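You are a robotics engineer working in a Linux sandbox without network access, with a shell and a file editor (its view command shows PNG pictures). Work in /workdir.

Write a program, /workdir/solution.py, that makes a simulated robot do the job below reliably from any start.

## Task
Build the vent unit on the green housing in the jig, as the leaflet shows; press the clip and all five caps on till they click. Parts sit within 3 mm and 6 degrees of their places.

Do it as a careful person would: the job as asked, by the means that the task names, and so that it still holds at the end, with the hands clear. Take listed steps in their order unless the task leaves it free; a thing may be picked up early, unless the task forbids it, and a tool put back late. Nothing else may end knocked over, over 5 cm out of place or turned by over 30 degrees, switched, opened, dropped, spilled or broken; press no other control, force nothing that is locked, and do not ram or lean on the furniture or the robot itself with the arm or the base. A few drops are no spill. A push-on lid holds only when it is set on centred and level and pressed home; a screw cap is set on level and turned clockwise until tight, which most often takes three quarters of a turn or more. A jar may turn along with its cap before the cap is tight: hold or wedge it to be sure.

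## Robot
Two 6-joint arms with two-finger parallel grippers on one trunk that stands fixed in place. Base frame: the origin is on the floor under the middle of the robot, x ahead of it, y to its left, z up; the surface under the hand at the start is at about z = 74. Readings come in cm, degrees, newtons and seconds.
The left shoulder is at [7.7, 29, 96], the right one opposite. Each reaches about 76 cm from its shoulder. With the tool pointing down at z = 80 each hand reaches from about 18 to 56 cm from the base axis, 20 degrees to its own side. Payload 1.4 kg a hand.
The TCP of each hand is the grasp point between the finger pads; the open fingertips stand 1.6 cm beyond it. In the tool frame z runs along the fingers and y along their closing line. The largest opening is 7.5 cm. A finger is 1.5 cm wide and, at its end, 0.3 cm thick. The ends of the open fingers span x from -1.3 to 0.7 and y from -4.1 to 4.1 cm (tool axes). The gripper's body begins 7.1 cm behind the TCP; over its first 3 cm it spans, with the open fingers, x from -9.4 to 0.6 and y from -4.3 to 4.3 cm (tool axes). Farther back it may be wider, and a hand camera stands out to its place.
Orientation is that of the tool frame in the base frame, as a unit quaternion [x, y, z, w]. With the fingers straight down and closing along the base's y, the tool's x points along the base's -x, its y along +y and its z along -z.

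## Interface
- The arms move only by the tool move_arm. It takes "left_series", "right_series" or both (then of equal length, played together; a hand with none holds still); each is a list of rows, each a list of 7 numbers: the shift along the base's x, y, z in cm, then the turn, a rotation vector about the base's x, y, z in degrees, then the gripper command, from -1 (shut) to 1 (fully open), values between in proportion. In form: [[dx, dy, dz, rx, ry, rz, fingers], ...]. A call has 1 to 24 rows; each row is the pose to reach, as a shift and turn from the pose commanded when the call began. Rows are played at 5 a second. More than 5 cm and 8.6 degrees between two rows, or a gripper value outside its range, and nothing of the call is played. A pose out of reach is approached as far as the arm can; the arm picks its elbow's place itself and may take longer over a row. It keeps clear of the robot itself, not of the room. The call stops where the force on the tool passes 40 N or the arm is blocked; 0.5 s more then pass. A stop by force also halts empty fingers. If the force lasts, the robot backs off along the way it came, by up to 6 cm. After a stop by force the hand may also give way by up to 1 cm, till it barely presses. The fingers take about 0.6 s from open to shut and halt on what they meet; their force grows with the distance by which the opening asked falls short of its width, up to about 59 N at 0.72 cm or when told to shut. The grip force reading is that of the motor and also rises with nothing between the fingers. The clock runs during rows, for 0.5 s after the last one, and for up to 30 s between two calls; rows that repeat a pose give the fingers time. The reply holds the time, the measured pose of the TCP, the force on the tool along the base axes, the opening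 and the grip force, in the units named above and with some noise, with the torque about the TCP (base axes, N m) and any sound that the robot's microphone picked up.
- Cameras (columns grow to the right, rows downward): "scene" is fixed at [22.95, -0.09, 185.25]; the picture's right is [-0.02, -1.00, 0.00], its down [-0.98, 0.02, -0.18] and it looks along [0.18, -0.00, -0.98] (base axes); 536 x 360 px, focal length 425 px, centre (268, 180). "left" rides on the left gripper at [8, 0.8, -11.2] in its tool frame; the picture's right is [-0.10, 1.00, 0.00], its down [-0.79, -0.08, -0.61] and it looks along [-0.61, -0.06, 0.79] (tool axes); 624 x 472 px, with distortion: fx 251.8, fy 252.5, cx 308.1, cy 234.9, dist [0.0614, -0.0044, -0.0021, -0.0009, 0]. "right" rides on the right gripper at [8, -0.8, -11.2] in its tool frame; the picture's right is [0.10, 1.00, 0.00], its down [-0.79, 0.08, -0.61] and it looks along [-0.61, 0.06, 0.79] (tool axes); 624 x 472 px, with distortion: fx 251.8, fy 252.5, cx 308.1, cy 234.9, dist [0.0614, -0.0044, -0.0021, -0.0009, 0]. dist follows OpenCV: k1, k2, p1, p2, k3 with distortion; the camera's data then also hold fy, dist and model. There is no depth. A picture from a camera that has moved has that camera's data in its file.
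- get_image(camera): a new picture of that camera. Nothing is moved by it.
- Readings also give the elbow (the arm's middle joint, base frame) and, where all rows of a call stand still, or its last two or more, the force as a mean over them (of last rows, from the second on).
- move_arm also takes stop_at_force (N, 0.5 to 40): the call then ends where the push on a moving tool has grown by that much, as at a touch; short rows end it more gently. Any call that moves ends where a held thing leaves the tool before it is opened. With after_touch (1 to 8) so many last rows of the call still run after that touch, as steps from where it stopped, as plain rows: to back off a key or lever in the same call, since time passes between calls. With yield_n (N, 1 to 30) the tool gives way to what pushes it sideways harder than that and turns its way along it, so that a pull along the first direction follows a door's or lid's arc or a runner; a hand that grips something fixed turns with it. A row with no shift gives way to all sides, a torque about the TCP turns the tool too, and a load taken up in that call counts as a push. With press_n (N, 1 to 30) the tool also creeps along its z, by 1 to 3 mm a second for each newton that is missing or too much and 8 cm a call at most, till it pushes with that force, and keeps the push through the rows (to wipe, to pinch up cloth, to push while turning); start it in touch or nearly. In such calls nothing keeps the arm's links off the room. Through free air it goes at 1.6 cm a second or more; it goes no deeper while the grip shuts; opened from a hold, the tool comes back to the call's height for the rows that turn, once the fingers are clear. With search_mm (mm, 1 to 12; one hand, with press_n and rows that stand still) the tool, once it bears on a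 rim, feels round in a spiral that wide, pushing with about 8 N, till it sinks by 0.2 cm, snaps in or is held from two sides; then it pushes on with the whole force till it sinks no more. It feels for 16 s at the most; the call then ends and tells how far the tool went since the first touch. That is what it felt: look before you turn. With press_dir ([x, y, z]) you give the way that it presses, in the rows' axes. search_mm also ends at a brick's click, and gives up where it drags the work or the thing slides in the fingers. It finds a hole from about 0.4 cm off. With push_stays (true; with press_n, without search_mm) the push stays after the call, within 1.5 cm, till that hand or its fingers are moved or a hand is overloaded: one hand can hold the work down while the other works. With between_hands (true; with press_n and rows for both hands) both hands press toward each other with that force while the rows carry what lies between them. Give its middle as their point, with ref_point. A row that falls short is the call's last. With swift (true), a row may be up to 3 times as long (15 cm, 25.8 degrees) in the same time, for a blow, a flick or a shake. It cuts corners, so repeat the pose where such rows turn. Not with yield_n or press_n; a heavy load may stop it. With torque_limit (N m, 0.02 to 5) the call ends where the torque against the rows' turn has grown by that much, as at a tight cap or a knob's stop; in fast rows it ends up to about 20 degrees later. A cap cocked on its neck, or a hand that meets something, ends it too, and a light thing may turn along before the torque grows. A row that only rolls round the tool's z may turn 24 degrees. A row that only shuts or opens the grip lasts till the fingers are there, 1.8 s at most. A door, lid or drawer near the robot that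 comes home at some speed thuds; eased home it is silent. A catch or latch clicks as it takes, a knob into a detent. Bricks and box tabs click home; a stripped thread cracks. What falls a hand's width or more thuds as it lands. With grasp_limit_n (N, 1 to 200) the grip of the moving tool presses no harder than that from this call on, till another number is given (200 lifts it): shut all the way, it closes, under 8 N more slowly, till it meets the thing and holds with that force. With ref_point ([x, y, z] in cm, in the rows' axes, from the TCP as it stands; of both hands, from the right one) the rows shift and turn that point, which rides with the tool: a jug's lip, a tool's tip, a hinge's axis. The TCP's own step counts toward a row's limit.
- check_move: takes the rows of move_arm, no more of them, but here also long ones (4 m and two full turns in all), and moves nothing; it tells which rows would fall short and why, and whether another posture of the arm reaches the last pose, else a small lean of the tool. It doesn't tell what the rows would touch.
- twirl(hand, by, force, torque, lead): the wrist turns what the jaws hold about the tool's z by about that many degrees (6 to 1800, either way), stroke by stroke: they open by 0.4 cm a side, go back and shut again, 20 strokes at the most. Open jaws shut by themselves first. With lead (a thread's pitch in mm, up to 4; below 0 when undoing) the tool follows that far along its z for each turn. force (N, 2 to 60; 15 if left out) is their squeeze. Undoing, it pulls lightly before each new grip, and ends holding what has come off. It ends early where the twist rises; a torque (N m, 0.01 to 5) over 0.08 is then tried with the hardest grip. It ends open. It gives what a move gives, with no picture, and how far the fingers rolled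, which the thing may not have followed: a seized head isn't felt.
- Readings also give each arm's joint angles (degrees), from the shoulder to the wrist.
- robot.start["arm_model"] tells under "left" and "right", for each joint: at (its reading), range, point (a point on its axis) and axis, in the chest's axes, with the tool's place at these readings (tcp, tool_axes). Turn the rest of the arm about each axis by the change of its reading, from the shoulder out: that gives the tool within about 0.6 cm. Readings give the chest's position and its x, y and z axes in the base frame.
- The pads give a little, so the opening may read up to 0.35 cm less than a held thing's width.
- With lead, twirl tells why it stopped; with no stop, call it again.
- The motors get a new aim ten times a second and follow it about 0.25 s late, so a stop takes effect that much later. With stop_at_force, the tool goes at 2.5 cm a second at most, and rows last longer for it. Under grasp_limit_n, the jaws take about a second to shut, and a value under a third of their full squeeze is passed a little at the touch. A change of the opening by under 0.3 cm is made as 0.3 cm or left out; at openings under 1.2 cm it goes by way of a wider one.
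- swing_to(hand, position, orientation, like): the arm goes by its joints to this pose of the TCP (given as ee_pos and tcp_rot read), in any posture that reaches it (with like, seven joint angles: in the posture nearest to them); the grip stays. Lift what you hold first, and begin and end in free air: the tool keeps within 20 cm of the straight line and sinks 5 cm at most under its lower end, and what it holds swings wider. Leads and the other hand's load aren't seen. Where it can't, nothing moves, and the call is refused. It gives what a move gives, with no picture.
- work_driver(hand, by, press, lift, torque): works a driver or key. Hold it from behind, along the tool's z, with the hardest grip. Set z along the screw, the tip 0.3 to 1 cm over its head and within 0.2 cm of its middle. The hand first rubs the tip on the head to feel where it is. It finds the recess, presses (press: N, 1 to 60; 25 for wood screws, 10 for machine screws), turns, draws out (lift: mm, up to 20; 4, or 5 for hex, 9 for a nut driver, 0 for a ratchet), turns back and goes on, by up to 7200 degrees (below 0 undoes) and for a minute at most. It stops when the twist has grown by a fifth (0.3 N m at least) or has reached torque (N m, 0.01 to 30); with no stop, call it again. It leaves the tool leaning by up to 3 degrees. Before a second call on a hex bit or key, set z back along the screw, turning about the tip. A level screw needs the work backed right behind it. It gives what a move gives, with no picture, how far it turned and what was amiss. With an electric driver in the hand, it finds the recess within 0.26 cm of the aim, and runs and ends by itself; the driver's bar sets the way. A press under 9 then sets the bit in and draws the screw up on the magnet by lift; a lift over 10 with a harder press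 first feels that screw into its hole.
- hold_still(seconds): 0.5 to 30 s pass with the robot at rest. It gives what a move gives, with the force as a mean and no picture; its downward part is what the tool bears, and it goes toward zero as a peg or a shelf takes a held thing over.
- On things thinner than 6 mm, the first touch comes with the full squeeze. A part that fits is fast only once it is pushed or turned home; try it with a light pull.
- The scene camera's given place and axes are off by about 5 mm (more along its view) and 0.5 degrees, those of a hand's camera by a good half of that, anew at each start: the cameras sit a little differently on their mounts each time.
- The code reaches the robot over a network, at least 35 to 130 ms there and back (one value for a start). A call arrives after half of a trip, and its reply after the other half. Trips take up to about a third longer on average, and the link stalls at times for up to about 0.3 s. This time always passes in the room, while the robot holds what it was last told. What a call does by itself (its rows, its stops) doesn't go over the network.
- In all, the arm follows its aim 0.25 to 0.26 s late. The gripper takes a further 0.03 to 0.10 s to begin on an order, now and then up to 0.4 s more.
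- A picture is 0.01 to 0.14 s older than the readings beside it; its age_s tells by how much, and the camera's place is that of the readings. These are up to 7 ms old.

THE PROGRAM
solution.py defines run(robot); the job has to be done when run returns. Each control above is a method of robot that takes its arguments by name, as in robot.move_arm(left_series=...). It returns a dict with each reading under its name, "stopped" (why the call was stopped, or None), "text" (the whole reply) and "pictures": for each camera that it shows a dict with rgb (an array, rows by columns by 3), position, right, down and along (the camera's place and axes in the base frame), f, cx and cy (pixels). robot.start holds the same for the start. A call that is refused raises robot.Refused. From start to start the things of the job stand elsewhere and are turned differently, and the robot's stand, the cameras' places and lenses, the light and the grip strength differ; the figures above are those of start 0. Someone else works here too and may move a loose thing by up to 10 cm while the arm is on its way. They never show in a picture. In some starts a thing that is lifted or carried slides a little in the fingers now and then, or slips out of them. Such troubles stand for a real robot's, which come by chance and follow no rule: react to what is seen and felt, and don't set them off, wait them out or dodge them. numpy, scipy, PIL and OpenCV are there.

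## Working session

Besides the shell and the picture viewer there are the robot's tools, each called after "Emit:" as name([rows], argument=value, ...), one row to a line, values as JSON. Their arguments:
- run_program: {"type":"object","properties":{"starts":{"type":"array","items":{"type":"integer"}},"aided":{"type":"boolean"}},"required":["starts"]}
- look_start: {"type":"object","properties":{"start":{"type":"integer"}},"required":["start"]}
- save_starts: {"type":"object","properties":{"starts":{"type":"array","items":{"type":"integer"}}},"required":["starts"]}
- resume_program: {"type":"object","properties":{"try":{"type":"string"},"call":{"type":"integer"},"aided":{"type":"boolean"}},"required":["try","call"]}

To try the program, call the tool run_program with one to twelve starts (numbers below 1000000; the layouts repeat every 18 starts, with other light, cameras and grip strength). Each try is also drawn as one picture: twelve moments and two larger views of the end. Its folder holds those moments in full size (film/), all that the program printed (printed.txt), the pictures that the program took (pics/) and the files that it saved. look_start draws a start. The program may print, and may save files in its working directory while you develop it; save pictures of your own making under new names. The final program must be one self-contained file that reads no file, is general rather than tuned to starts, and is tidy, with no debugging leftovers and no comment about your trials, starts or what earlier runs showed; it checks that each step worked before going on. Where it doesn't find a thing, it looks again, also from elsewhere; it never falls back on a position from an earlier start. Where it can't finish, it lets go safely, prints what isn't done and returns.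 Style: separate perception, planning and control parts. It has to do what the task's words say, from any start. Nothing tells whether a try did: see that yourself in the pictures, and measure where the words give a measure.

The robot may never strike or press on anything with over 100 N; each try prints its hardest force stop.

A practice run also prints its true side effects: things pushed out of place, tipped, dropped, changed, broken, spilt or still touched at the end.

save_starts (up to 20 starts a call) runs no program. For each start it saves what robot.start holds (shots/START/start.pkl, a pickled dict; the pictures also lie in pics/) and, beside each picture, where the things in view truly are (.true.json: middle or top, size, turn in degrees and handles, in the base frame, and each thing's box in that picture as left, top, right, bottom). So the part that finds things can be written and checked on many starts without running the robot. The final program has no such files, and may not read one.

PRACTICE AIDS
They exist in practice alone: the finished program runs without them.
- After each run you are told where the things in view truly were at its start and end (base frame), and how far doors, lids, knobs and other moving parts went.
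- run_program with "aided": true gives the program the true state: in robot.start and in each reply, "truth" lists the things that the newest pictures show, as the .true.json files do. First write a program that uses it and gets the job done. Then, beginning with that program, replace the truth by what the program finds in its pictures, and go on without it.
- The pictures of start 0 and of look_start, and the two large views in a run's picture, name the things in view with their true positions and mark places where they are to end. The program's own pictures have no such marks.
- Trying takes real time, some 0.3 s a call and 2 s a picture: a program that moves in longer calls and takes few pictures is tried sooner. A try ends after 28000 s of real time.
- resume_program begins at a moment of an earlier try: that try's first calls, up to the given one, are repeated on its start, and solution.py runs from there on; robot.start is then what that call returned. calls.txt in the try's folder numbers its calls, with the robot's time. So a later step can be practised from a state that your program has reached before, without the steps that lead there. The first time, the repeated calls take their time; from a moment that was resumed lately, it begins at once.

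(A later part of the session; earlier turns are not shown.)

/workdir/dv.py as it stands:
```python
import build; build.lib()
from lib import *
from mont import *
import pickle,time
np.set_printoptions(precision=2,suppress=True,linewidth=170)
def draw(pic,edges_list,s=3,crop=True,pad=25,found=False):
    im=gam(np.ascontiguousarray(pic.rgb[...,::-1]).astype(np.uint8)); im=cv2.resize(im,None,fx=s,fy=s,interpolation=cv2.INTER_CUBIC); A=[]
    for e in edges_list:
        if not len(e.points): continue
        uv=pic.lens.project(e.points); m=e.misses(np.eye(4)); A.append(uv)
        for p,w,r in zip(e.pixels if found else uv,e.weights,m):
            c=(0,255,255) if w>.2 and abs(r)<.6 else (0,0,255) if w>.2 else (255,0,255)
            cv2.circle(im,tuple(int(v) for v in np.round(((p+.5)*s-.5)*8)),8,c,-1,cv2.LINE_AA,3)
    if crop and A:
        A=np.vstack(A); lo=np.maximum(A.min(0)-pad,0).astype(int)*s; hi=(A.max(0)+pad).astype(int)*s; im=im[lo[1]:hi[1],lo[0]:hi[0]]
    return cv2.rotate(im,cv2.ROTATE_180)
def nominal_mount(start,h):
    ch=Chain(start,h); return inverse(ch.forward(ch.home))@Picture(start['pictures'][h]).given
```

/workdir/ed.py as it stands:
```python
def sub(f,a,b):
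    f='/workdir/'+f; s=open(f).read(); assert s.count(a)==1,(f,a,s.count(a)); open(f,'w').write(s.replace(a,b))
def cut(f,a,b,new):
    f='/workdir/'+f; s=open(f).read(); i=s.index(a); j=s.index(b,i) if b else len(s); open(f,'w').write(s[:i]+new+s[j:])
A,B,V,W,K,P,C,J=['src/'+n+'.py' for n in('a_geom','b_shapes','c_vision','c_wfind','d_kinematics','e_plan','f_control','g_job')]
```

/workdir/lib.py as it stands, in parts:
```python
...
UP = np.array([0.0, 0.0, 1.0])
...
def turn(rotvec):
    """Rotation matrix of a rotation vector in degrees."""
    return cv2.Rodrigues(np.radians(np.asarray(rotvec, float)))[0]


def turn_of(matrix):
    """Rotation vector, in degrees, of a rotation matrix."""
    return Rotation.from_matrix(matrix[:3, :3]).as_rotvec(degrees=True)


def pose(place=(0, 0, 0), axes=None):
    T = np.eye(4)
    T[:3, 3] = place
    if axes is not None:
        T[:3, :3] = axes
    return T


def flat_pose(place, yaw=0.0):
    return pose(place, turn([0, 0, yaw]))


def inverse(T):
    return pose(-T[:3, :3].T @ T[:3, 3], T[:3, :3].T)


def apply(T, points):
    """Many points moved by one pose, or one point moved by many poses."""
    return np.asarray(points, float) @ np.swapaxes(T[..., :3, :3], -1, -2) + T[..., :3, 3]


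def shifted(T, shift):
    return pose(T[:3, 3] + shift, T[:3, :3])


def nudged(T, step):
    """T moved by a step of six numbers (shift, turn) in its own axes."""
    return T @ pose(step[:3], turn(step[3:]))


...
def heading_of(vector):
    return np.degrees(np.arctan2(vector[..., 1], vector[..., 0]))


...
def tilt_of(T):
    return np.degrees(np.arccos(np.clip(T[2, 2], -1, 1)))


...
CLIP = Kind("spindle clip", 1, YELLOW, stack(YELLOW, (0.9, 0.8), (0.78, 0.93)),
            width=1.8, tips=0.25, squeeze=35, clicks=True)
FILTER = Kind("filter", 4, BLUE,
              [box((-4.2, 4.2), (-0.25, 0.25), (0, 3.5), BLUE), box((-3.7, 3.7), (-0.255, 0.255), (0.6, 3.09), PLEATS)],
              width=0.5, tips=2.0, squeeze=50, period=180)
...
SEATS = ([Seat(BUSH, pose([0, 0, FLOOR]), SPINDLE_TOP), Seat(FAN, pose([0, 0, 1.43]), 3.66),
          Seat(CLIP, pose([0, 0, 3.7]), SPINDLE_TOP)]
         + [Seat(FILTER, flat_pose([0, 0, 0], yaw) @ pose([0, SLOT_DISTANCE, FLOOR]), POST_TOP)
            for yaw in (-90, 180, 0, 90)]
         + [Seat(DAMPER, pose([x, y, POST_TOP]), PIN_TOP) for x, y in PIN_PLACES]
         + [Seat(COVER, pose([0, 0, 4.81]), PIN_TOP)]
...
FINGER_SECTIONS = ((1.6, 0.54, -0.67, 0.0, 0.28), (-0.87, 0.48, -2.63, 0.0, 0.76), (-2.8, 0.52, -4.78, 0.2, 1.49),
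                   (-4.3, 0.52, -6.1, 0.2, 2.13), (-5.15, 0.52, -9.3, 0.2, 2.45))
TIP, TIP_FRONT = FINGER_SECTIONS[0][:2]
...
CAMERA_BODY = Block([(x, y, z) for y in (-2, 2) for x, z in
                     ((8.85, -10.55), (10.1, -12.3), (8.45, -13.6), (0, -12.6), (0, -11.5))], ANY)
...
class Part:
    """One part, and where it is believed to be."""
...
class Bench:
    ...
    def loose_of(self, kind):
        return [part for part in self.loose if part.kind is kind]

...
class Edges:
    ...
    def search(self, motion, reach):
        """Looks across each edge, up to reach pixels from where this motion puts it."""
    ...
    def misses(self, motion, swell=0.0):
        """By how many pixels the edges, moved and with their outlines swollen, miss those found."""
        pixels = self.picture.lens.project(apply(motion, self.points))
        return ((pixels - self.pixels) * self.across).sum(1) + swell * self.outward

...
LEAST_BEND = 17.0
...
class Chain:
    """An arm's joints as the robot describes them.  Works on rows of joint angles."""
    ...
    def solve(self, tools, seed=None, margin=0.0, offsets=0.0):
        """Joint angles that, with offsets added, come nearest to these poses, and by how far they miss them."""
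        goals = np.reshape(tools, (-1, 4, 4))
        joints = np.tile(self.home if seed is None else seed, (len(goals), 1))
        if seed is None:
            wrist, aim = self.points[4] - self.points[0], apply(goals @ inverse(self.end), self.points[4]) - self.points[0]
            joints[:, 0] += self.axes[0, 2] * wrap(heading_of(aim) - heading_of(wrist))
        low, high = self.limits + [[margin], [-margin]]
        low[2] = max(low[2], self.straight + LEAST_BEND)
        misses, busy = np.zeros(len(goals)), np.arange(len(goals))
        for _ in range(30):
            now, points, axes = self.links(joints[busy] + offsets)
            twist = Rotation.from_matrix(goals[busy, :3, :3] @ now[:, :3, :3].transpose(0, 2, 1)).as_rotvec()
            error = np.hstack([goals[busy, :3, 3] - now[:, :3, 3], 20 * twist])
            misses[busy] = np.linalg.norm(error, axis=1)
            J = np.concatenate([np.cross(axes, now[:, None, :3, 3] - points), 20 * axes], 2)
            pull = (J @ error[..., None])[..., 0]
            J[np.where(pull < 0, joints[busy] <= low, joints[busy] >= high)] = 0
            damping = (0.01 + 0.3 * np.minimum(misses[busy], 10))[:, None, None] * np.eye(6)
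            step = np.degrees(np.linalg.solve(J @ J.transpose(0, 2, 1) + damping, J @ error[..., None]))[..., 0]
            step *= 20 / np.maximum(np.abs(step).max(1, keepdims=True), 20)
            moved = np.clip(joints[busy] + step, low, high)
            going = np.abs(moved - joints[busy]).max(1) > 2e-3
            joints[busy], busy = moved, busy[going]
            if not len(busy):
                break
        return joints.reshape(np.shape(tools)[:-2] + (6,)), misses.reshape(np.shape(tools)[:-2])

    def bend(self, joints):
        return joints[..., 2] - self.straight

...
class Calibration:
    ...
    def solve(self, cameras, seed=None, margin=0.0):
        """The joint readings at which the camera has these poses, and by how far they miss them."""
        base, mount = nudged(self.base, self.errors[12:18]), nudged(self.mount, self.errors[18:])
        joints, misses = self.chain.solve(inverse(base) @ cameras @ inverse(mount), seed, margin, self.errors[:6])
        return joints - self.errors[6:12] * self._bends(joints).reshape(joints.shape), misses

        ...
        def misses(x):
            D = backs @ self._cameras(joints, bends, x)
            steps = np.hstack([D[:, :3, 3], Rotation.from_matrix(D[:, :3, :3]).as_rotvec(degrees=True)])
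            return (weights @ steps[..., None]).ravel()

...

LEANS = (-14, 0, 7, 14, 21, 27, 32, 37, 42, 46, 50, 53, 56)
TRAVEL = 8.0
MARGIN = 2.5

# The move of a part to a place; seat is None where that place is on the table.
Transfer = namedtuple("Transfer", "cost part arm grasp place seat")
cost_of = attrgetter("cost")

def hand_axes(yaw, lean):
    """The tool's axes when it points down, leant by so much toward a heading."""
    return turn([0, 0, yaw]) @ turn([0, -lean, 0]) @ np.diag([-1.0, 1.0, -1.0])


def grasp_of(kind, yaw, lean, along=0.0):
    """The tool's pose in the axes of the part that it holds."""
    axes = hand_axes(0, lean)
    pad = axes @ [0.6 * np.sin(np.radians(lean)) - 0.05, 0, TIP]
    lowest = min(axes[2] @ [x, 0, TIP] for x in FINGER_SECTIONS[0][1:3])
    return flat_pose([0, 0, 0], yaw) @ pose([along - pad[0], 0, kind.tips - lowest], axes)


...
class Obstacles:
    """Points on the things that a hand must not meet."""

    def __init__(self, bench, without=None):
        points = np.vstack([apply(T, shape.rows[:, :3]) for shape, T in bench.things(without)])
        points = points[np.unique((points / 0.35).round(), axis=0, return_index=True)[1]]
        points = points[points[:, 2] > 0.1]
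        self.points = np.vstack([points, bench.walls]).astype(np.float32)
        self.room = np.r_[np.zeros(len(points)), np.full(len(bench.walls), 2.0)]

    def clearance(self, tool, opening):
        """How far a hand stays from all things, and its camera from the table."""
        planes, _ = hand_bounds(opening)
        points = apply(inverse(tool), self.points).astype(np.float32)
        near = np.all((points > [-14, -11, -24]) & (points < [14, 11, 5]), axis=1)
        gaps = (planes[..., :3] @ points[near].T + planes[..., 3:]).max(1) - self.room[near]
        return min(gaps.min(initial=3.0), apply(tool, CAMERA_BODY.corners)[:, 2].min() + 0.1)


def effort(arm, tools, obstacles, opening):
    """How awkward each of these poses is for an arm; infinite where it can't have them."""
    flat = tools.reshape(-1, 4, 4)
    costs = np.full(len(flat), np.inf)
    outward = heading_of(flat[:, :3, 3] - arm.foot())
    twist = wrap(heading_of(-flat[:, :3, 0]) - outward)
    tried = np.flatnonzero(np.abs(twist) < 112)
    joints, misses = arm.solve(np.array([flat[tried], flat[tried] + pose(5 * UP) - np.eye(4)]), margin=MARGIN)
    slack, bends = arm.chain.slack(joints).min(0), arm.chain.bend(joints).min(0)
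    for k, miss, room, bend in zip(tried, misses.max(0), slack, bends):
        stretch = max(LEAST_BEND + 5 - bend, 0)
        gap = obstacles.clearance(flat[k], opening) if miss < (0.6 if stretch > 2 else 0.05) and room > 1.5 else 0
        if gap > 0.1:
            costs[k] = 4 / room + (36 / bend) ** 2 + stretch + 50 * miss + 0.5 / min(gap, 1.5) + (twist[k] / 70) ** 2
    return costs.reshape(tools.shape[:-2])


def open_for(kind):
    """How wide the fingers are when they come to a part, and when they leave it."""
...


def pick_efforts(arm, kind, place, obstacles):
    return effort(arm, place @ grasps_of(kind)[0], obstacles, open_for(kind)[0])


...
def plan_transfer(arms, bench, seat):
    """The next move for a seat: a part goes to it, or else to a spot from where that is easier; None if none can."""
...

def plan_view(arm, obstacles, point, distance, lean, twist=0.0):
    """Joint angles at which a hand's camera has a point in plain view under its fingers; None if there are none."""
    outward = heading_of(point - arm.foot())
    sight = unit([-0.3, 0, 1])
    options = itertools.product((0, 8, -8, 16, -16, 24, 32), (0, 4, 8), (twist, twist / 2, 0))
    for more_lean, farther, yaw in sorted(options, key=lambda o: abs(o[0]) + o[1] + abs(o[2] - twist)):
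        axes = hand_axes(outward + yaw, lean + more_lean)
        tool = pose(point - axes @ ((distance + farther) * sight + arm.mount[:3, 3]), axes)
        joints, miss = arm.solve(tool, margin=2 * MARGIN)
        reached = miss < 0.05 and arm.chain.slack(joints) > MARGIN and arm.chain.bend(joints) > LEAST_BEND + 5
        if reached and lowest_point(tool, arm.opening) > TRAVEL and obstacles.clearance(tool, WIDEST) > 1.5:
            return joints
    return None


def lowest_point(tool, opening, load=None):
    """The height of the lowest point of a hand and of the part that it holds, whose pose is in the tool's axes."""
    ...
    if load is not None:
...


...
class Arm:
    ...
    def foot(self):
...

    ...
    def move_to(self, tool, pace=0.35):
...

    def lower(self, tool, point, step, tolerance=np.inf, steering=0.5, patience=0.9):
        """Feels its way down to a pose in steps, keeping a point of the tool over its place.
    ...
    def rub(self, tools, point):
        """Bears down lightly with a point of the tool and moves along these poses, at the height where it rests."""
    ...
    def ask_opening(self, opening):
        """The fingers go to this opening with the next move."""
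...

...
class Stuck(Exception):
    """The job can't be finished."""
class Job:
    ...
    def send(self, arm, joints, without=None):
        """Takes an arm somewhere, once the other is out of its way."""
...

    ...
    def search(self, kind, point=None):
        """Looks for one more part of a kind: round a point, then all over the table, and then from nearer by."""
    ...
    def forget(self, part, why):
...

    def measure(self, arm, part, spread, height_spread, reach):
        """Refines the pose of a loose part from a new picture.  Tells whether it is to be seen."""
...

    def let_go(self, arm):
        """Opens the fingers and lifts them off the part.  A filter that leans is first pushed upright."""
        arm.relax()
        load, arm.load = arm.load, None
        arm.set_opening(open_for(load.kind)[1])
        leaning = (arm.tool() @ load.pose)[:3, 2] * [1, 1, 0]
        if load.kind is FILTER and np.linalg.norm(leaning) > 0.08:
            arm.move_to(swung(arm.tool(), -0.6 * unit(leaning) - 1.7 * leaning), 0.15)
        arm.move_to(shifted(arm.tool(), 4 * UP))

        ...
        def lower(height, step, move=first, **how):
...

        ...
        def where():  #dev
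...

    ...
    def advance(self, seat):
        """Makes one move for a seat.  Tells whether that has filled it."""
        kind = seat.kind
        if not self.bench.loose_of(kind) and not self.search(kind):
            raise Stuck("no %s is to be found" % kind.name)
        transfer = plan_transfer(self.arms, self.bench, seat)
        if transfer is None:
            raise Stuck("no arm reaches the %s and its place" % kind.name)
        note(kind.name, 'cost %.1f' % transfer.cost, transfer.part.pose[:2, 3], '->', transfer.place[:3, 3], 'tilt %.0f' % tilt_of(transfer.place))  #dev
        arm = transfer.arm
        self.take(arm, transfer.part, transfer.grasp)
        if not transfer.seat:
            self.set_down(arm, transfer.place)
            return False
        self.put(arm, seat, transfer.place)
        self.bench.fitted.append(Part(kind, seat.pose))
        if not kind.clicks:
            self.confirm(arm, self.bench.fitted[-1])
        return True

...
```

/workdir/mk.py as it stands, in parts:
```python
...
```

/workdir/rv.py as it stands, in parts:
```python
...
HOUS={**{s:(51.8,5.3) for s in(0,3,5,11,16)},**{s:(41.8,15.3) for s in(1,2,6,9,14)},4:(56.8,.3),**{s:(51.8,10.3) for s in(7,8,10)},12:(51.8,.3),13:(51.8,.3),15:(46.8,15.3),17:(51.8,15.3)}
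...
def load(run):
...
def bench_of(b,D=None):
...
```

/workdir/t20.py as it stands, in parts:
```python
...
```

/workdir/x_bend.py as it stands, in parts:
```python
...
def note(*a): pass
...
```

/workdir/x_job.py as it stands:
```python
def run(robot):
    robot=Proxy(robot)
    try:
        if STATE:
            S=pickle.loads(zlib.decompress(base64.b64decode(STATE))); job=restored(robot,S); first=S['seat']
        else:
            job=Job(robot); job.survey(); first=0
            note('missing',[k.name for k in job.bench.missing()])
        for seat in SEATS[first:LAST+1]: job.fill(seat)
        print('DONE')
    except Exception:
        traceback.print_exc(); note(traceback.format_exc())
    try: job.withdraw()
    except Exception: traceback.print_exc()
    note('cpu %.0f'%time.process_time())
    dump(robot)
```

```bash
cd /workdir && cat > sm.py <<'E'
"""sm.py RUN : per seat summary (gates g, stirs s, presses p, troubles)"""
import sys,glob,re
for a in sys.argv[1:]:
  for d in sorted(glob.glob(f'runs/{a}*')):
    try: t=open(d+'/notes.txt').read()
    except FileNotFoundError: print(d,'no notes'); continue
    o=[];tr=[]
    for part in t.split('=== seat ')[1:]:
        k=int(part.split()[0]); g,s,p=(part.count(w) for w in('  gate ','  stir ','  press '))
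        o.append('%d:%s%s%s'%(k,'g%d'%g if g!=1 else '','s%d'%s if s else '','p%d'%p if p>1 else ''))
        tr+=['   seat %d %s'%(k,l[:170]) for l in part.split('\n') if 'TROUBLE' in l or 'REFUSED' in l or 'Stuck' in l and 'raise' not in l or 'stopped' in l or 'out of reach' in l or re.search('heard: (?!snap)',l)]
    print(d[5:],' '.join(x for x in o if not x.endswith(':')),'| snaps',t.count('heard: snap'),'|',t.split('\n')[0][-40:] if 'missing' in t.split('\n')[0] else [l[-50:] for l in t.split('\n') if 'missing' in l]); print(*tr,sep='\n',end='\n' if tr else '')
E
python3 sm.py 025; grep -A14 "=== seat 0" runs/025_start13/notes.txt | cut -c1-200;  grep -A8 "=== seat 0" runs/025_start17/notes.txt | cut -c1-200
```

```text
025_start11 0:s1 3:s1 4:s1 5:s1 6:s1 7:s1 12:s1 | snaps 6 | [c36 p16 t66] missing []
025_start13 3:s1 4:s1 5:s1 6:s1 8:s1 10:s1 12:s1 15:s1 16:s1 | snaps 6 | [c36 p16 t62] missing []
   seat 0 [c39 p17 t94]   TROUBLE the brass bush isn't where it was
025_start16 2:g0 | snaps 0 | [c36 p16 t64] missing []
   seat 2 <run_path>.Stuck: no arm reaches the spindle clip and its place
025_start17 3:s1 4:s1 5:s1 6:s1 8:s1 12:s1 13:s1 14:s1 | snaps 6 | [c37 p16 t66] missing []
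   seat 0 [c40 p17 t97]   TROUBLE the brass bush isn't where it was
025_start4 0:s1 3:s1 4:s1 5:s1 6:s1 9:s1 10:s1 11:s1 16:s1 | snaps 6 | [c37 p16 t63] missing []
025_start9 3:s1 4:s1 5:s1 6:s1 7:s1 9:s1 12:s1 13:s1 | snaps 6 | [c38 p16 t70] missing []
[c36 p16 t62] === seat 0
[c36 p16 t62] brass bush cost 5.7 [-17.13 -45.3 ] -> [0.   0.   1.18] tilt 0
[c39 p17 t94]   measure 0.00/0.00 [ 0.02  0.02 -0.  ]
[c39 p17 t94]   TROUBLE the brass bush isn't where it was
[c42 p18 t100] brass bush cost 4.9 [-12.62 -36.94] -> [0.   0.   1.18] tilt 0
[c44 p19 t104]   measure 0.56/0.79 [ 0.4  -0.13 -0.2 ]
[c52 p19 t113]   table True -0.06
[c54 p20 t115]   measure 0.44/0.78 [ 0.04 -0.08 -0.06]
[c57 p20 t118]   take right lean 27 err [0.1  0.01 0.07] [0.09 0.02 0.03] open 1.09
[c59 p21 t123]   load 0.96/0.88 93 [ 0.04  0.01 -0.26  0.13  1.2  -0.02] moved [-0.01  0.01 -0.26] anchor True [-0.03  0.01  0.04]
[c65 p22 t129]   load 0.91/0.87 89 [ 0.03  0.01 -0.25  0.09  1.33 -0.01] moved [-0.01 -0.    0.01] anchor True [ 0.04 -0.07  0.  ]
[c68 p22 t132]   gate True [ 0.   -0.03  4.6   0.06 -0.02  0.02]
[c80 p22 t142]   down [ 0.11  0.16  1.14  0.16 -0.42  0.  ] 0.99
[c81 p23 t142]   load 0.55/0.79 70 [ 0.16  0.02 -0.28  0.08  2.47 -0.01] moved [ 0.07  0.05 -0.02] anchor True [-0.02 -0.05  0.05]
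[c81 p23 t142]   seated: in-hand error [ 0.17  0.15 -0.01] camera at [-11.08  -7.15   9.1 ]
[c37 p16 t66] === seat 0
[c37 p16 t66] brass bush cost 3.0 [  4.06 -34.16] -> [-18. -18.   0.] tilt 0
[c40 p17 t97]   measure 0.00/0.00 [ 0.06 -0.03  0.  ]
[c40 p17 t97]   TROUBLE the brass bush isn't where it was
[c43 p18 t102] brass bush cost 2.5 [  3.37 -40.51] -> [-18. -18.   0.] tilt 0
[c45 p19 t106]   measure 0.88/0.89 [ 0.02 -0.21  0.03]
[c54 p19 t116]   table True 0.00
[c56 p20 t118]   measure 0.59/0.75 [ 0.02  0.01 -0.06]
[c57 p20 t120]   take right lean 14 err [-0.08  0.07 -0.15] [-0.1   0.03  0.06] open 1.08
```

```bash
cd /workdir && cat > t32.py <<'E'
from rv import *
import lib
D=load('025_start16'); S=D['states'][2]; B=bench_of(S['bench'],D)
clip=B.loose_of(CLIP)[0]; print(clip.pose[:3,3], np.array([77.3,-30.4])-HOUS[16])
W=B.walls; d=np.linalg.norm(W[:,:2]-clip.pose[:2,3],axis=1); print(W[np.argsort(d)[:8]]); print(W[:,1].min(),W[:,0].min())
a,c,k=S['arms'][1]
def make(cls,d): o=cls.__new__(cls); o.__dict__.update(d); return o
arm=make(Arm,a); arm.chain=make(Chain,c); arm.calibration=make(Calibration,k); arm.calibration.chain=arm.chain; arm.correction=np.eye(4)
print(arm.calibration.errors)
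ob=Obstacles(B,clip)
for lean in (50,53,56):
  for yaw in (-20,-10,0,10):
    g=clip.pose@grasp_of(CLIP,yaw,lean); q,m=arm.solve(g,margin=2.5); print(lean,yaw,'%.2f'%m,'%.1f'%arm.chain.bend(q),'%.2f'%ob.clearance(g,3.8))
E
python3 t32.py
```

```text
[ 25.6  -35.84   0.  ] [ 25.5 -35.7]
[[ 25.8  -30.6    3.06]
 [ 24.6  -30.6    2.19]
 [ 27.   -30.6    3.06]
 [ 23.4  -30.6    1.53]
 [ 28.2  -30.6    3.06]
 [ 25.8  -29.4    7.64]
 [ 29.4  -30.6    3.72]
 [ 24.6  -29.4    6.77]]
-75.0 -36.60000000000003
[ 0.1  -0.26 -0.07 -1.88  2.75 -2.57  0.    0.41  0.19 -0.31 -0.01  0.   -1.4   0.2   0.21 -0.09 -0.07  0.76  0.04 -0.05 -0.02  0.02 -0.06 -0.09]
50 -20 3.20 16.8 -1.80
50 -10 2.81 16.8 -1.13
50 0 2.70 16.8 -0.66
50 10 2.86 16.8 -0.03
53 -20 2.64 16.8 -1.80
53 -10 2.25 16.8 -1.07
53 0 2.14 16.8 -0.57
53 10 2.30 16.8 0.06
56 -20 2.13 16.8 -1.80
56 -10 0.72 16.8 -1.00
56 0 9.12 16.8 -0.33
56 10 12.76 16.8 0.18
```

```bash
cd /workdir && python3 - <<'E'
from ed import *
cut(K,"            pull = (J @ error","            step *= 20",'''            damping = (0.01 + 0.3 * np.minimum(misses[busy], 10))[:, None, None] * np.eye(6)
            for _ in range(2):
                step = np.degrees(np.linalg.solve(J @ J.transpose(0, 2, 1) + damping, J @ error[..., None]))[..., 0]
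                at_limit = np.where(step < 0, joints[busy] <= low, joints[busy] >= high)
                if not at_limit.any():
                    break
                J[at_limit] = 0
''')
sub(P,"""        gaps = (planes[..., :3] @ points[near].T + planes[..., 3:]).max(1) - self.room[near]
""","""        gaps = (planes[..., :3] @ points[near].T + planes[..., 3:]).max(1)
        gaps = np.maximum(gaps - self.room[near], gaps / 4)
""")
sub(P,'''"""Points on the things that a hand must not meet."""''','''"""Points on the things that a hand must not meet.  Walls are known only roughly, and are given more room."""''')
E
python3 mk.py 025_start16 2 && python3 t32.py
```

```text
resume 025_start16 call 114
[ 25.6  -35.84   0.  ] [ 25.5 -35.7]
[[ 25.8  -30.6    3.06]
 [ 24.6  -30.6    2.19]
 [ 27.   -30.6    3.06]
 [ 23.4  -30.6    1.53]
 [ 28.2  -30.6    3.06]
 [ 25.8  -29.4    7.64]
 [ 29.4  -30.6    3.72]
 [ 24.6  -29.4    6.77]]
-75.0 -36.60000000000003
[ 0.1  -0.26 -0.07 -1.88  2.75 -2.57  0.    0.41  0.19 -0.31 -0.01  0.   -1.4   0.2   0.21 -0.09 -0.07  0.76  0.04 -0.05 -0.02  0.02 -0.06 -0.09]
50 -20 2.57 16.8 0.05
50 -10 2.09 16.8 0.22
50 0 1.95 16.8 0.33
50 10 2.16 16.8 0.49
53 -20 1.91 16.8 0.05
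53 -10 1.40 16.8 0.23
53 0 1.24 16.8 0.36
53 10 1.46 16.8 0.51
56 -20 1.28 16.8 0.05
56 -10 0.72 16.8 0.20
56 0 0.55 16.8 0.20
56 10 0.79 16.8 0.20
```

```bash
cd /workdir && python3 - <<'E'
from ed import *
sub(P,"miss < (0.6 if stretch > 2","miss < (1.2 if stretch > 2")
E
python3 mk.py 025_start16 2 2
```

```text
resume 025_start16 call 114
```

Emit:
resume_program(try="025_start16", call=114, aided=true)

```text
start 16: the program ran to its end; ended at 363 s after 122 calls; force stops 0; side effects: none; picture: runs/026_start16/film.png
truly, at the start (base frame, cm): brass bush middle [41.1, -9.5, 75.2], turned -96.0 degrees; fan wheel middle [62.8, -12.5, 75.1], turned -35.0 degrees; pleated filter middle [60.8, 38.0, 76.9], turned 0.0 degrees; rubber damper middle [50.7, -31.1, 74.6], turned -83.0 degrees; pleated filter middle [60.8, 33.5, 76.9], turned 0.0 degrees; rubber damper middle [58.1, -35.0, 74.6], turned -145.0 degrees; pleated filter middle [60.8, 29.0, 76.9], turned 0.0 degrees; rubber damper middle [44.5, -37.0, 74.6], turned -178.0 degrees; pleated filter middle [60.8, 24.5, 76.9], turned 0.0 degrees; rubber damper middle [51.5, -37.4, 74.6], turned -7.0 degrees; slotted vent cover middle [43.6, 27.5, 75.0], turned -58.0 degrees; spindle clip middle [77.3, -30.4, 74.5], turned 99.0 degrees; corner cap middle [51.1, -8.3, 74.7], turned -79.0 degrees; corner cap middle [46.9, -10.8, 74.7], turned -33.0 degrees; corner cap middle [33.6, -11.0, 74.7], turned 133.0 degrees; corner cap middle [43.3, -15.7, 74.7], turned 85.0 degrees
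truly, at the end (base frame, cm): brass bush middle [51.9, 5.3, 76.4], turned -75.0 degrees; fan wheel middle [51.9, 5.3, 76.6], turned -15.0 degrees; pleated filter middle [60.8, 38.0, 76.9], turned 0.0 degrees; rubber damper middle [50.7, -31.1, 74.6], turned -83.0 degrees; pleated filter middle [60.8, 33.5, 76.9], turned 0.0 degrees; rubber damper middle [58.1, -35.0, 74.6], turned -145.0 degrees; pleated filter middle [60.8, 29.0, 76.9], turned 0.0 degrees; rubber damper middle [44.5, -37.0, 74.6], turned -178.0 degrees; pleated filter middle [60.8, 24.5, 76.9], turned 0.0 degrees; rubber damper middle [51.5, -37.4, 74.6], turned -7.0 degrees; slotted vent cover middle [43.6, 27.5, 75.0], turned -58.0 degrees; spindle clip middle [78.0, -30.5, 74.5], turned 93.0 degrees; corner cap middle [51.1, -8.3, 74.7], turned -79.0 degrees; corner cap middle [46.9, -10.8, 74.7], turned -33.0 degrees; corner cap middle [33.6, -11.0, 74.7], turned 133.0 degrees; corner cap middle [43.3, -15.7, 74.7], turned 85.0 degrees
Beginning this step anew: the fingers have missed the spindle clip
Beginning this step anew: the fingers have missed the spindle clip
Beginning this step anew: the fingers have missed the spindle clip
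Beginning this step anew: the fingers have missed the spindle clip
Beginning this step anew: the fingers have missed the spindle clip
Beginning this step anew: the fingers have missed the spindle clip
Traceback (most recent call last):
  File "solution.py", line 1972, in run
    for seat in SEATS[first:LAST+1]: job.fill(seat)
                                     ~~~~~~~~^^^^^^
  File "solution.py", line 1945, in fill
    note('=== seat', k); return _fill(self, seat)
                                ~~~~~^^^^^^^^^^^^
  File "solution.py", line 1856, in fill
    if self.advance(seat):
       ~~~~~~~~~~~~^^^^^^
  File "solution.py", line 1832, in advance
    raise Stuck("no arm reaches the %s and its place" % kind.name)
<run_path>.Stuck: no arm reaches the spindle clip and its place
```

```bash
cd /workdir && head -22 runs/026_start16/notes.txt | cut -c1-200; python3 t20.py 026 115 134 clip | cut -c1-200; python3 - <<'E'
from rv import *
D=load('026'); c=Chain(D['start'],'right')
print([(m['call'],round(c.bend(m['rows'][-1]),1),round(c.bend(m['joints']),1)) for m in D['moves'][:18]])
E
```

```text
[c114 p0 t0] === seat 2
[c114 p0 t0] spindle clip cost 54.5 [ 25.6  -35.84] -> [-15.   6.   0.] tilt 0
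[c117 p1 t187]   measure 0.91/0.92 [0.53 0.11 0.17]
[c123 p1 t195]   table True 0.13
[c125 p2 t196]   measure 0.82/0.86 [-0.03  0.2   0.03]
[c129 p2 t201]   take right lean 56 err [-0.45 -0.06  0.56] [-0.16 -0.08  0.88] open 0.00
[c130 p2 t203]   TROUBLE the fingers have missed the spindle clip
[c133 p3 t208] spindle clip cost 81.3 [ 26.32 -35.6 ] -> [-15.   6.   0.] tilt 0
[c136 p4 t215]   measure 0.99/0.98 [-0.03 -0.24  0.18]
[c142 p4 t222]   table True 0.17
[c145 p5 t226]   measure 0.82/0.83 [-0.01  0.04  0.01]
[c150 p5 t231]   take right lean 56 err [-0.47 -0.01  0.69] [-0.38  0.    0.72] open 0.00
[c151 p5 t233]   TROUBLE the fingers have missed the spindle clip
[c154 p6 t238] spindle clip cost 79.2 [ 26.27 -35.56] -> [-15.   6.   0.] tilt 0
[c157 p7 t245]   measure 0.99/0.97 [ 0.07 -0.25  0.19]
[c163 p7 t252]   table True 0.12
[c165 p8 t254]   measure 0.82/0.91 [-0.05  0.04  0.02]
[c168 p8 t258]   take right lean 56 err [-0.57  0.03  0.82] [-0.52  0.01  0.83] open 0.00
[c169 p8 t260]   TROUBLE the fingers have missed the spindle clip
[c172 p9 t265] spindle clip cost 79.6 [ 26.28 -35.71] -> [-15.   6.   0.] tilt 0
[c174 p10 t270]   measure 0.99/0.98 [ 0.06 -0.11  0.2 ]
[c180 p10 t278]   table True 0.20
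115 r 24 tool [ 24.04 -35.77   7.68] lead [ 0.13  0.06 -0.09] F [1.9, 0.2, 0.0] w 3.79 (array([ 25.5, -35.7,   0.5]), 0)  
118 r 7 tool [ 24.35 -35.65   3.24] lead [-0.   -0.06 -0.1 ] F [0.1, -0.1, 0.0] w 3.79 (array([ 25.5, -35.7,   0.5]), 0)  
119 r 2 tool [ 24.55 -35.71   3.08] lead [-0.09 -0.03 -0.33] F [3.8, -0.1, -0.6] w 3.79 (array([ 25.5, -35.7,   0.5]), 0)  
120 r 2 tool [ 24.55 -35.69   2.75] lead [-0.02 -0.05 -0.38] F [-0.9, 0.7, 0.8] w 3.79 (array([ 25.5, -35.7,   0.5]), 0)  
121 r 2 tool [ 24.66 -35.81   2.54] lead [-0.07  0.05 -0.55] F [2.1, 0.5, -0.5] w 3.79 (array([ 25.5, -35.7,   0.5]), 0)  
122 r 2 tool [ 24.75 -35.7    2.55] lead [-0.13 -0.01 -0.95] F [2.4, 0.4, 1.2] w 3.79 (array([ 25.5, -35.7,   0.5]), 0)  
123 r 2 tool [ 24.85 -35.78   2.49] lead [-0.21  0.06 -1.27] F [-3.0, 0.1, 2.9] w 3.79 (array([ 25.5, -35.7,   0.5]), 0)  
124 r 5 tool [ 24.46 -35.65   2.36] lead [-0.14 -0.06 -0.48] F [-0.2, -0.2, -0.3] w 3.79 (array([ 25.5, -35.7,   0.5]), 0)  
126 r 1 tool [ 24.62 -35.71   2.3 ] lead [-0.2   0.08 -0.7 ] F [-5.0, 0.0, 1.8] w 3.79 (array([ 25.5, -35.7,   0.5]), 0)  
127 r 1 tool [ 24.69 -35.65   2.42] lead [-0.21  0.11 -1.11] F [2.6, -0.7, 1.4] w 3.79 (array([ 25.5, -35.7,   0.5]), 0)  
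128 r 1 tool [ 24.65 -35.57   2.31] lead [-0.12  0.1  -1.29] F [-3.1, -0.5, 4.0] w 3.79 (array([ 25.5, -35.7,   0.5]), 0)  
129 r 3 tool [ 24.95 -35.6    2.62] lead [-0.42  0.13 -1.59] F [-1.1, -0.5, 4.5] w 0.0 (array([ 25.7, -35.8,   0.5]), 0) {'grasp_limit_n': 35} 
130 r 3 tool [ 24.95 -35.61   2.62] lead [-0.42  0.14 -1.59] F [-1.3, 0.1, 3.5] w 3.81 (array([ 25.7, -35.8,   0.5]), 0)  
131 r 8 tool [ 24.81 -35.65   5.24] lead [0.14 0.04 0.38] F [1.3, -1.0, -0.2] w 3.81 (array([ 25.7, -35.8,   0.5]), 0)  
132 r 12 tool [  9.57 -34.96  19.84] lead [-0.13  0.25  0.18] F [2.9, -0.2, 0.8] w 3.81 (array([ 25.7, -35.8,   0.5]), 0)  
134 r 11 tool [ 24.43 -35.57   7.69] lead [ 0.04 -0.02 -0.12] F [-6.9, 0.9, 0.1] w 3.81 (array([ 25.7, -35.8,   0.5]), 0)  
[(115, np.float64(16.8), np.float64(18.9)), (118, np.float64(16.8), np.float64(16.1)), (119, np.float64(16.8), np.float64(16.8)), (120, np.float64(16.8), np.float64(17.0)), (121, np.float64(16.8), np.float64(17.8)), (122, np.float64(16.8), np.float64(16.8)), (123, np.float64(16.8), np.float64(15.4)), (124, np.float64(16.8), np.float64(17.0)), (126, np.float64(16.8), np.float64(16.1)), (127, np.float64(16.8), np.float64(15.6)), (128, np.float64(16.8), np.float64(15.6)), (129, np.float64(16.8), np.float64(15.9)), (130, np.float64(16.8), np.float64(15.9)), (131, np.float64(17.8), np.float64(18.7)), (132, np.float64(33.1), np.float64(32.8)), (134, np.float64(16.8), np.float64(18.1)), (137, np.float64(16.8), np.float64(17.0)), (138, np.float64(16.8), np.float64(17.2))]
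```

```bash
cd /workdir && python3 - <<'E'
from rv import *
D=load('026'); c=Chain(D['start'] if 'arm_model' in D['start'] else load('025_start16')['start'],'right')
for m in D['moves'][:11]:
    r=m['reply']; R=Rotation.from_quat(r['right_tcp_rot']).as_matrix()
    print(m['call'],r['right_ee_pos'],'read lean %.1f'%(180-tilt_of(R)),'believed %.1f'%(180-tilt_of(m['tool'])),m['tool'][:3,3]+[51.8,5.3,74],'cam %.2f'%apply(m['tool'],CAMERA_BODY.corners)[:,2].min(),m['joints'])
import glob
for d in sorted(glob.glob('runs/025*')):
    D=load(d[5:]); s=int(d.split('start')[1])%18
    for h in ('left','right'):
        b,e,mo=D['cal'][h]; J=inverse(nudged(b,e[12:18])); print(d[5:],h,J[:3,3]-[*HOUS[s],74],turn_of(J),e[:12],e[18:21])
E
python3 rv.py 026 1,2,4,5 p
```

```text
115 [76.04, -30.85, 81.18] read lean 55.3 believed 57.0 [ 75.84 -30.47  81.68] cam 5.91 [-1.67 77.96 32.71 14.09 86.3   2.02]
118 [76.38, -30.73, 76.74] read lean 55.7 believed 57.4 [ 76.15 -30.35  77.24] cam 1.35 [-1.55 84.46 29.9   9.98 86.38  2.08]
119 [76.59, -30.79, 76.57] read lean 56.6 believed 58.3 [ 76.35 -30.41  77.08] cam 0.95 [-1.54 84.64 30.56  8.24 86.67  2.31]
120 [76.59, -30.77, 76.23] read lean 56.7 believed 58.4 [ 76.35 -30.39  76.75] cam 0.58 [-1.54 84.95 30.79  7.57 86.61  2.32]
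121 [76.72, -30.89, 76.01] read lean 57.4 believed 59.1 [ 76.46 -30.51  76.54] cam 0.18 [-1.64 85.07 31.54  6.02 86.58  2.31]
122 [76.81, -30.78, 76.03] read lean 57.5 believed 59.2 [ 76.55 -30.4   76.55] cam 0.17 [-1.54 85.56 30.55  6.43 86.59  2.29]
123 [76.91, -30.86, 75.97] read lean 57.5 believed 59.3 [ 76.65 -30.48  76.49] cam 0.10 [-1.6  86.33 29.13  7.03 86.6   2.31]
124 [76.51, -30.72, 75.85] read lean 56.4 believed 58.2 [ 76.26 -30.35  76.36] cam 0.26 [-1.51 85.32 30.76  7.46 86.57  2.34]
126 [76.67, -30.79, 75.78] read lean 56.9 believed 58.6 [ 76.42 -30.41  76.3 ] cam 0.09 [-1.57 85.96 29.86  7.33 86.54  2.31]
127 [76.74, -30.73, 75.9] read lean 57.0 believed 58.7 [ 76.49 -30.35  76.42] cam 0.17 [-1.51 86.11 29.36  7.56 86.57  2.31]
128 [76.7, -30.65, 75.79] read lean 56.9 believed 58.6 [ 76.45 -30.27  76.31] cam 0.09 [-1.44 86.2  29.33  7.63 86.62  2.3 ]
025_start11 left [-1.17 -0.1   0.05] [-0.26  0.45 -0.07] [-0.05 -0.88  0.23  2.04 -0.86 -2.37  0.    0.95  0.11  0.34  0.57  0.05] [-0.04 -0.08 -0.13]
025_start11 right [ 0.74 -0.18  0.  ] [ 0.07 -0.    0.31] [-0.01  0.01 -0.21 -0.96  1.53  0.17  0.   -0.03  0.35  0.36 -0.18  0.  ] [0.04 0.07 0.09]
025_start13 left [-0.3  -1.44 -0.43] [-0.51  0.72 -0.91] [-0.09 -0.17  0.15 -1.35 -3.42  0.38  0.    0.62  0.31  0.4   0.57  0.02] [-0.03 -0.1  -0.04]
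025_start13 right [0.12 1.09 0.22] [0.27 0.15 0.56] [-0.04 -0.74  0.38 -1.4  -2.29  4.07  0.    0.63  0.34 -0.58 -0.01  0.  ] [ 0.    0.36 -0.27]
025_start16 left [-2.09 -0.13  0.19] [-0.1   0.06 -0.41] [-0.08 -0.21  0.14  5.09  0.87 -0.42  0.    0.06  0.39  0.28  0.02 -0.  ] [-0.04 -0.02  0.03]
025_start16 right [ 1.16 -0.92 -0.26] [ 0.09  0.07 -0.76] [ 0.1  -0.26 -0.07 -1.88  2.75 -2.57  0.    0.41  0.19 -0.31 -0.01  0.  ] [ 0.04 -0.05 -0.02]
025_start17 left [-0.6   0.01 -0.21] [-0.17  0.4   0.21] [-0.05 -0.17 -0.11  0.87  0.13  0.05  0.    0.4   0.58  0.18  0.8   0.02] [-0.04 -0.   -0.14]
025_start17 right [ 1.82 -0.62 -1.02] [ 0.12  0.08 -0.06] [ 0.03 -0.02  0.47 -4.27  2.82  0.26  0.    0.36  0.54 -0.23  0.04  0.  ] [ 0.11  0.08 -0.05]
025_start4 left [-0.06 -0.13 -0.3 ] [-0.37  0.36 -0.02] [-0.   -0.38  0.58 -1.1   0.06 -1.    0.    0.23  0.47  0.46  1.64  0.02] [-0.05 -0.11 -0.15]
025_start4 right [-2.15  1.1  -0.07] [0.58 0.35 0.11] [-0.07 -0.35  0.23  4.94 -0.7   3.75  0.    0.68  0.28  0.21 -0.14 -0.  ] [ 0.21 -0.16  0.08]
025_start9 left [-0.66 -0.03 -0.07] [-0.03  0.34 -0.14] [-0.07 -0.44  0.06  1.38 -0.2  -0.39  0.    0.87 -0.13  0.82  0.23 -0.  ] [-0.05 -0.01 -0.09]
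025_start9 right [-1.04  0.06  0.33] [ 0.29  0.3  -0.34] [-0.03  0.13 -0.11  2.56  0.12  1.44  0.   -0.01  0.42 -0.21  0.06  0.01] [ 0.11 -0.05 -0.37]
```

```bash
cd /workdir && python3 - <<'E'
from ed import *
sub(P,"46, 50, 53, 56)","46, 50, 53)")
sub(P,"[:, 2].min() + 0.1)","[:, 2].min() - 0.1)")
sub(P,'''def effort(arm, tools, obstacles, opening):
    """How awkward each of these poses is for an arm; infinite where it can't have them."""''','''def effort(arm, tools, obstacles, opening, spare_bend=1.0):
    """How awkward each of these poses is for an arm; infinite where it can't have them with some bend to spare."""''')
cut(P,"        stretch = max(LEAST","    return costs.reshape",'''        spare = bend - LEAST_BEND
        gap = obstacles.clearance(flat[k], opening) if miss < 0.05 and room > 1.5 and spare > spare_bend else 0
        if gap > 0.1:
            costs[k] = 4 / room + 6 / spare + (30 / bend) ** 2 + 0.5 / min(gap, 1.5) + (twist[k] / 70) ** 2
''')
sub(P,"obstacles, open_for(kind)[0])","obstacles, open_for(kind)[0], 2 if kind is FILTER else 8)")
sub(P,"def plan_view(",'''def plan_drag(arms, bench, part):
    """How a part beyond any grasp is drawn nearer; None if it can't be.

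    A hand reaches farther when it lies on its side.  Its lower fingertip is laid on the part's far edge.
    """
    kind, obstacles, options = part.kind, Obstacles(bench, part), []
    for arm, lean, side in itertools.product(arms, range(56, 76, 3), (-1, 1)):
        outward = flat_pose([0, 0, 0], heading_of(part.pose[:3, 3] - arm.foot()))
        tip = np.array([0, side * (DRAG_OPENING / 2 + FINGER_SECTIONS[0][4]), TIP])
        axes = hand_axes(0, lean) @ turn([0, 0, -90 * side])
        touch = outward @ pose([kind.width / 2, 0, kind.height], axes) @ pose(-tip)
        tool = shifted(touch, part.pose[:3, 3])
        if lowest_point(tool, DRAG_OPENING) > 0.3:
            cost = float(effort(arm, tool, obstacles, DRAG_OPENING)) + lean / 4
            options.append(Drag(cost, part, arm, touch, tip, -DRAG_LENGTH * outward[:3, 0]))
    best = min(options, key=cost_of)
    return best if np.isfinite(best.cost) and kind is not FILTER else None


def plan_view(''')
sub(P,'''cost_of = attrgetter''','''# A fingertip's touch on a part, as the tool's pose about the part's place, and the pull that follows.
Drag = namedtuple("Drag", "cost part arm touch tip pull")
cost_of = attrgetter''')
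sub(P,"MARGIN = 2.5\n","MARGIN = 2.5\nDRAG_OPENING, DRAG_LENGTH = 4.0, 4.5\n")
sub(J,"    def let_go(self",'''    def draw_nearer(self, drag):
        """Lays a fingertip on a part and slides it over the table."""
        arm, part = drag.arm, drag.part

        def touch(height):
            return shifted(drag.touch, part.pose[:3, 3] + height * UP)

        arm.ask_opening(DRAG_OPENING)
        self.send(arm, arm.solve(touch(4), margin=MARGIN)[0])
        if not self.measure(arm, part, 0.8, 0.25, 16):
            raise self.forget(part, "the %s isn't where it was")
        arm.move_to(touch(0.8))
        if arm.lower(touch(-1.2), drag.tip, 0.3):
            raise self.forget(part, "the fingertip has missed the %s")
        start = arm.tool()
        note('  drag from', (start - touch(0))[:3, 3], 'lean %.0f' % (180 - tilt_of(start)), 'bend %.0f' % arm.chain.bend(arm.joints))  #dev
        arm.rub([shifted(start, share * drag.pull) for share in np.linspace(0, 1, 24)], drag.tip)
        part.pose = shifted(part.pose, (arm.tool() - start)[:3, 3] * [1, 1, 0])
        arm.move_to(shifted(arm.tool(), 3 * UP))

    def let_go(self''')
sub(J,'''        if transfer is None:
            raise Stuck("no arm reaches the %s and its place" % kind.name)
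''','''        if transfer is None:
            drag = plan_drag(self.arms, self.bench, self.bench.loose_of(kind)[0])
            if drag is None:
                raise Stuck("no arm reaches the %s and its place" % kind.name)
            self.draw_nearer(drag)
            return False
''')
E
python3 mk.py 025_start16 2 2; cat >> t32.py <<'E'
arms=[]
for a,c,k in S['arms']:
    arm=make(Arm,a); arm.chain=make(Chain,c); arm.calibration=make(Calibration,k); arm.calibration.chain=arm.chain; arm.correction=np.eye(4); arms.append(arm)
print(plan_transfer(arms,B,SEATS[2]))
for dx in (0,.5,1,1.5,2,2.5,3):
    p=Part(CLIP,shifted(clip.pose,[dx,0,0])); B.loose=[p]+[q for q in B.loose if q.kind is not CLIP]
    d=plan_drag(arms,B,p)
    if d: T=shifted(d.touch,p.pose[:3,3]); q=d.arm.solve(T)[0]; print(dx,d.cost,180-tilt_of(T),d.tip,q,apply(T,d.tip),lowest_point(T,4.))
E
python3 t32.py | tail -9
```

```text
resume 025_start16 call 114
56 -10 0.72 16.8 -0.00
56 0 0.55 16.8 -0.00
56 10 0.79 16.8 -0.00
None
0 19.49029990840367 61.999999999999986 [ 0.   -2.28  1.6 ] [-5.98 85.04 40.61 -5.89 82.98 90.43] [ 26.5  -35.84   0.93] 0.9300000000000002
0.5 20.213047189664284 65.0 [ 0.   -2.28  1.6 ] [ -5.98  86.29  40.8  -10.32  82.87  90.66] [ 27.   -35.84   0.93] 0.9300000000000002
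1 21.077435072983295 68.0 [ 0.   -2.28  1.6 ] [ -5.98  87.99  40.09 -14.31  82.78  90.89] [ 27.5  -35.84   0.93] 0.9300000000000002
1.5 22.160547317960603 70.99999999999999 [ 0.   -2.28  1.6 ] [ -5.97  90.2   38.38 -17.82  82.7   91.13] [ 28.   -35.84   0.93] 0.7905948664668885
2 23.85938772712512 74.0 [ 0.   -2.28  1.6 ] [ -5.96  93.02  35.42 -20.69  82.64  91.37] [ 28.5  -35.84   0.93] 0.42295324422146363
```

Emit:
resume_program(try="025_start16", call=114, aided=true)

```text
start 16: the program ran to its end; ended at 307 s after 89 calls; force stops 0; side effects: none; picture: runs/027_start16/film.png
truly, at the start (base frame, cm): brass bush middle [41.1, -9.5, 75.2], turned -96.0 degrees; fan wheel middle [62.8, -12.5, 75.1], turned -35.0 degrees; pleated filter middle [60.8, 38.0, 76.9], turned 0.0 degrees; rubber damper middle [50.7, -31.1, 74.6], turned -83.0 degrees; pleated filter middle [60.8, 33.5, 76.9], turned 0.0 degrees; rubber damper middle [58.1, -35.0, 74.6], turned -145.0 degrees; pleated filter middle [60.8, 29.0, 76.9], turned 0.0 degrees; rubber damper middle [44.5, -37.0, 74.6], turned -178.0 degrees; pleated filter middle [60.8, 24.5, 76.9], turned 0.0 degrees; rubber damper middle [51.5, -37.4, 74.6], turned -7.0 degrees; slotted vent cover middle [43.6, 27.5, 75.0], turned -58.0 degrees; spindle clip middle [77.3, -30.4, 74.5], turned 99.0 degrees; corner cap middle [51.1, -8.3, 74.7], turned -79.0 degrees; corner cap middle [46.9, -10.8, 74.7], turned -33.0 degrees; corner cap middle [33.6, -11.0, 74.7], turned 133.0 degrees; corner cap middle [43.3, -15.7, 74.7], turned 85.0 degrees
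truly, at the end (base frame, cm): fan wheel middle [51.9, 5.3, 76.6], turned -15.0 degrees; pleated filter middle [60.8, 38.0, 76.9], turned 0.0 degrees; rubber damper middle [50.7, -31.1, 74.6], turned -83.0 degrees; pleated filter middle [60.8, 33.5, 76.9], turned 0.0 degrees; rubber damper middle [58.1, -35.0, 74.6], turned -145.0 degrees; pleated filter middle [60.8, 29.0, 76.9], turned 0.0 degrees; rubber damper middle [44.5, -37.0, 74.6], turned -178.0 degrees; pleated filter middle [60.8, 24.5, 76.9], turned 0.0 degrees; rubber damper middle [51.5, -37.4, 74.6], turned -7.0 degrees; slotted vent cover middle [43.6, 27.5, 75.0], turned -58.0 degrees; spindle clip middle [51.9, 5.3, 78.2], turned 159.0 degrees; corner cap middle [51.1, -8.3, 74.7], turned -79.0 degrees; corner cap middle [46.9, -10.8, 74.7], turned -33.0 degrees; corner cap middle [33.6, -11.0, 74.7], turned 133.0 degrees; corner cap middle [43.3, -15.7, 74.7], turned 85.0 degrees; dust cap middle [55.9, -24.9, 74.7], turned 49.0 degrees
DONE
```

```bash
cd /workdir && head -12 runs/027_start16/notes.txt | cut -c1-200; python3 t20.py 027 115 134 clip | cut -c1-150; python3 mk.py 99
```

```text
[c114 p0 t0] === seat 2
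[c117 p1 t186]   measure 0.83/0.91 [ 0.45 -0.02  0.15]
[c125 p1 t195]   drag from [ 0.24 -0.05  0.02] lean 63 bend 22
[c128 p1 t204] spindle clip cost 10.8 [ 21.66 -35.57] -> [-15.   6.   0.] tilt 0
[c131 p2 t211]   measure 0.88/0.90 [0.28 0.14 0.02]
[c140 p2 t222]   table True 0.30
[c142 p3 t224]   measure 0.84/0.91 [-0.02 -0.08 -0.07]
[c143 p3 t226]   take right lean 50 err [-0.05  0.08 -0.18] [-0.05  0.06 -0.16] open 1.67
[c156 p3 t245] spindle clip cost 3.6 [-14.62   6.47] -> [0.  0.  3.7] tilt 0
[c159 p4 t254]   measure 0.96/0.97 [ 0.1  -0.05 -0.08]
[c167 p4 t264]   table True -0.03
[c169 p5 t266]   measure 0.70/0.83 [ 0.   -0.07 -0.02]
115 r 13 tool [ 12.66 -18.28  12.77] lead [ 0.16 -0.16 -0.29] F [1.8, -0.1, 0.1] w 4.0 (array([ 25.5, -35.7,   0.5]), 0)  
116 r 13 tool [ 26.05 -35.66   7.88] lead [ 0.14 -0.06 -0.18] F [1.2, -0.5, 0.1] w 4.0 (array([ 25.5, -35.7,   0.5]), 0)  
118 r 9 tool [ 26.66 -35.84   4.82] lead [-0.06 -0.02 -0.18] F [-3.7, 0.9, 0.8] w 4.0 (array([ 25.5, -35.7,   0.5]), 0)  
119 r 1 tool [ 26.67 -35.96   4.88] lead [-0.1   0.1  -0.54] F [5.1, 0.0, -1.7] w 4.0 (array([ 25.5, -35.7,   0.5]), 0)  
120 r 1 tool [ 26.57 -35.85   4.39] lead [-0.04  0.05 -0.35] F [-0.9, 0.6, 0.7] w 4.0 (array([ 25.5, -35.7,   0.5]), 0)  
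121 r 1 tool [ 26.5  -35.78   4.04] lead [ 0.05 -0.02 -0.3 ] F [-3.5, -0.2, 0.2] w 4.0 (array([ 25.5, -35.7,   0.5]), 0)  
122 r 1 tool [ 26.65 -35.86   3.82] lead [-0.05  0.03 -0.38] F [-4.9, 0.3, 1.4] w 4.0 (array([ 25.6, -35.7,   0.5]), 0)  
123 r 1 tool [ 26.75 -36.     3.82] lead [-0.18  0.19 -0.68] F [-7.1, 1.9, 3.0] w 3.98 (array([ 25.7, -35.7,   0.6]), 8)  
124 r 1 tool [ 26.79 -35.89   3.85] lead [-0.32  0.14 -0.99] F [-1.1, 0.5, 0.7] w 3.98 (array([ 25.7, -35.7,   0.5]), 3)  
125 r 1 tool [ 26.84 -35.91   3.86] lead [-0.49  0.17 -1.31] F [0.1, 0.3, 1.2] w 3.98 (array([ 25.7, -35.7,   0.6]), 6)  
126 r 24 tool [ 22.44 -35.92   3.9 ] lead [-1.58  0.1  -3.19] F [3.8, -0.2, 0.7] w 3.96 (array([ 21.7, -35.6,   0.5]), 0)  
127 r 2 tool [ 22.45 -35.63   3.99] lead [-0.12 -0.25 -0.08] F [4.6, -0.2, -1.4] w 3.98 (array([ 21.6, -35.6,   0.5]), 0)  
128 r 7 tool [ 22.28 -35.64   6.63] lead [0.18 0.02 0.36] F [-0.2, -0.4, -0.4] w 4.0 (array([ 21.6, -35.6,   0.5]), 0)  
129 r 19 tool [ 20.65 -35.83   8.14] lead [ 0.05  0.25 -0.29] F [-2.4, 0.2, -0.1] w 3.69 (array([ 21.6, -35.6,   0.5]), 0)  
132 r 7 tool [ 20.95 -35.7    3.19] lead [0.03 0.26 0.03] F [2.8, 0.1, 0.3] w 3.69 (array([ 21.6, -35.6,   0.5]), 0)  
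133 r 2 tool [ 21.03 -35.63   3.26] lead [-0.04  0.32 -0.45] F [3.4, -0.7, 0.0] w 3.69 (array([ 21.6, -35.6,   0.5]), 0)  
134 r 2 tool [ 21.05 -35.45   3.01] lead [-0.09  0.23 -0.59] F [0.1, -0.3, 0.3] w 3.69 (array([ 21.6, -35.6,   0.5]), 0)  
```

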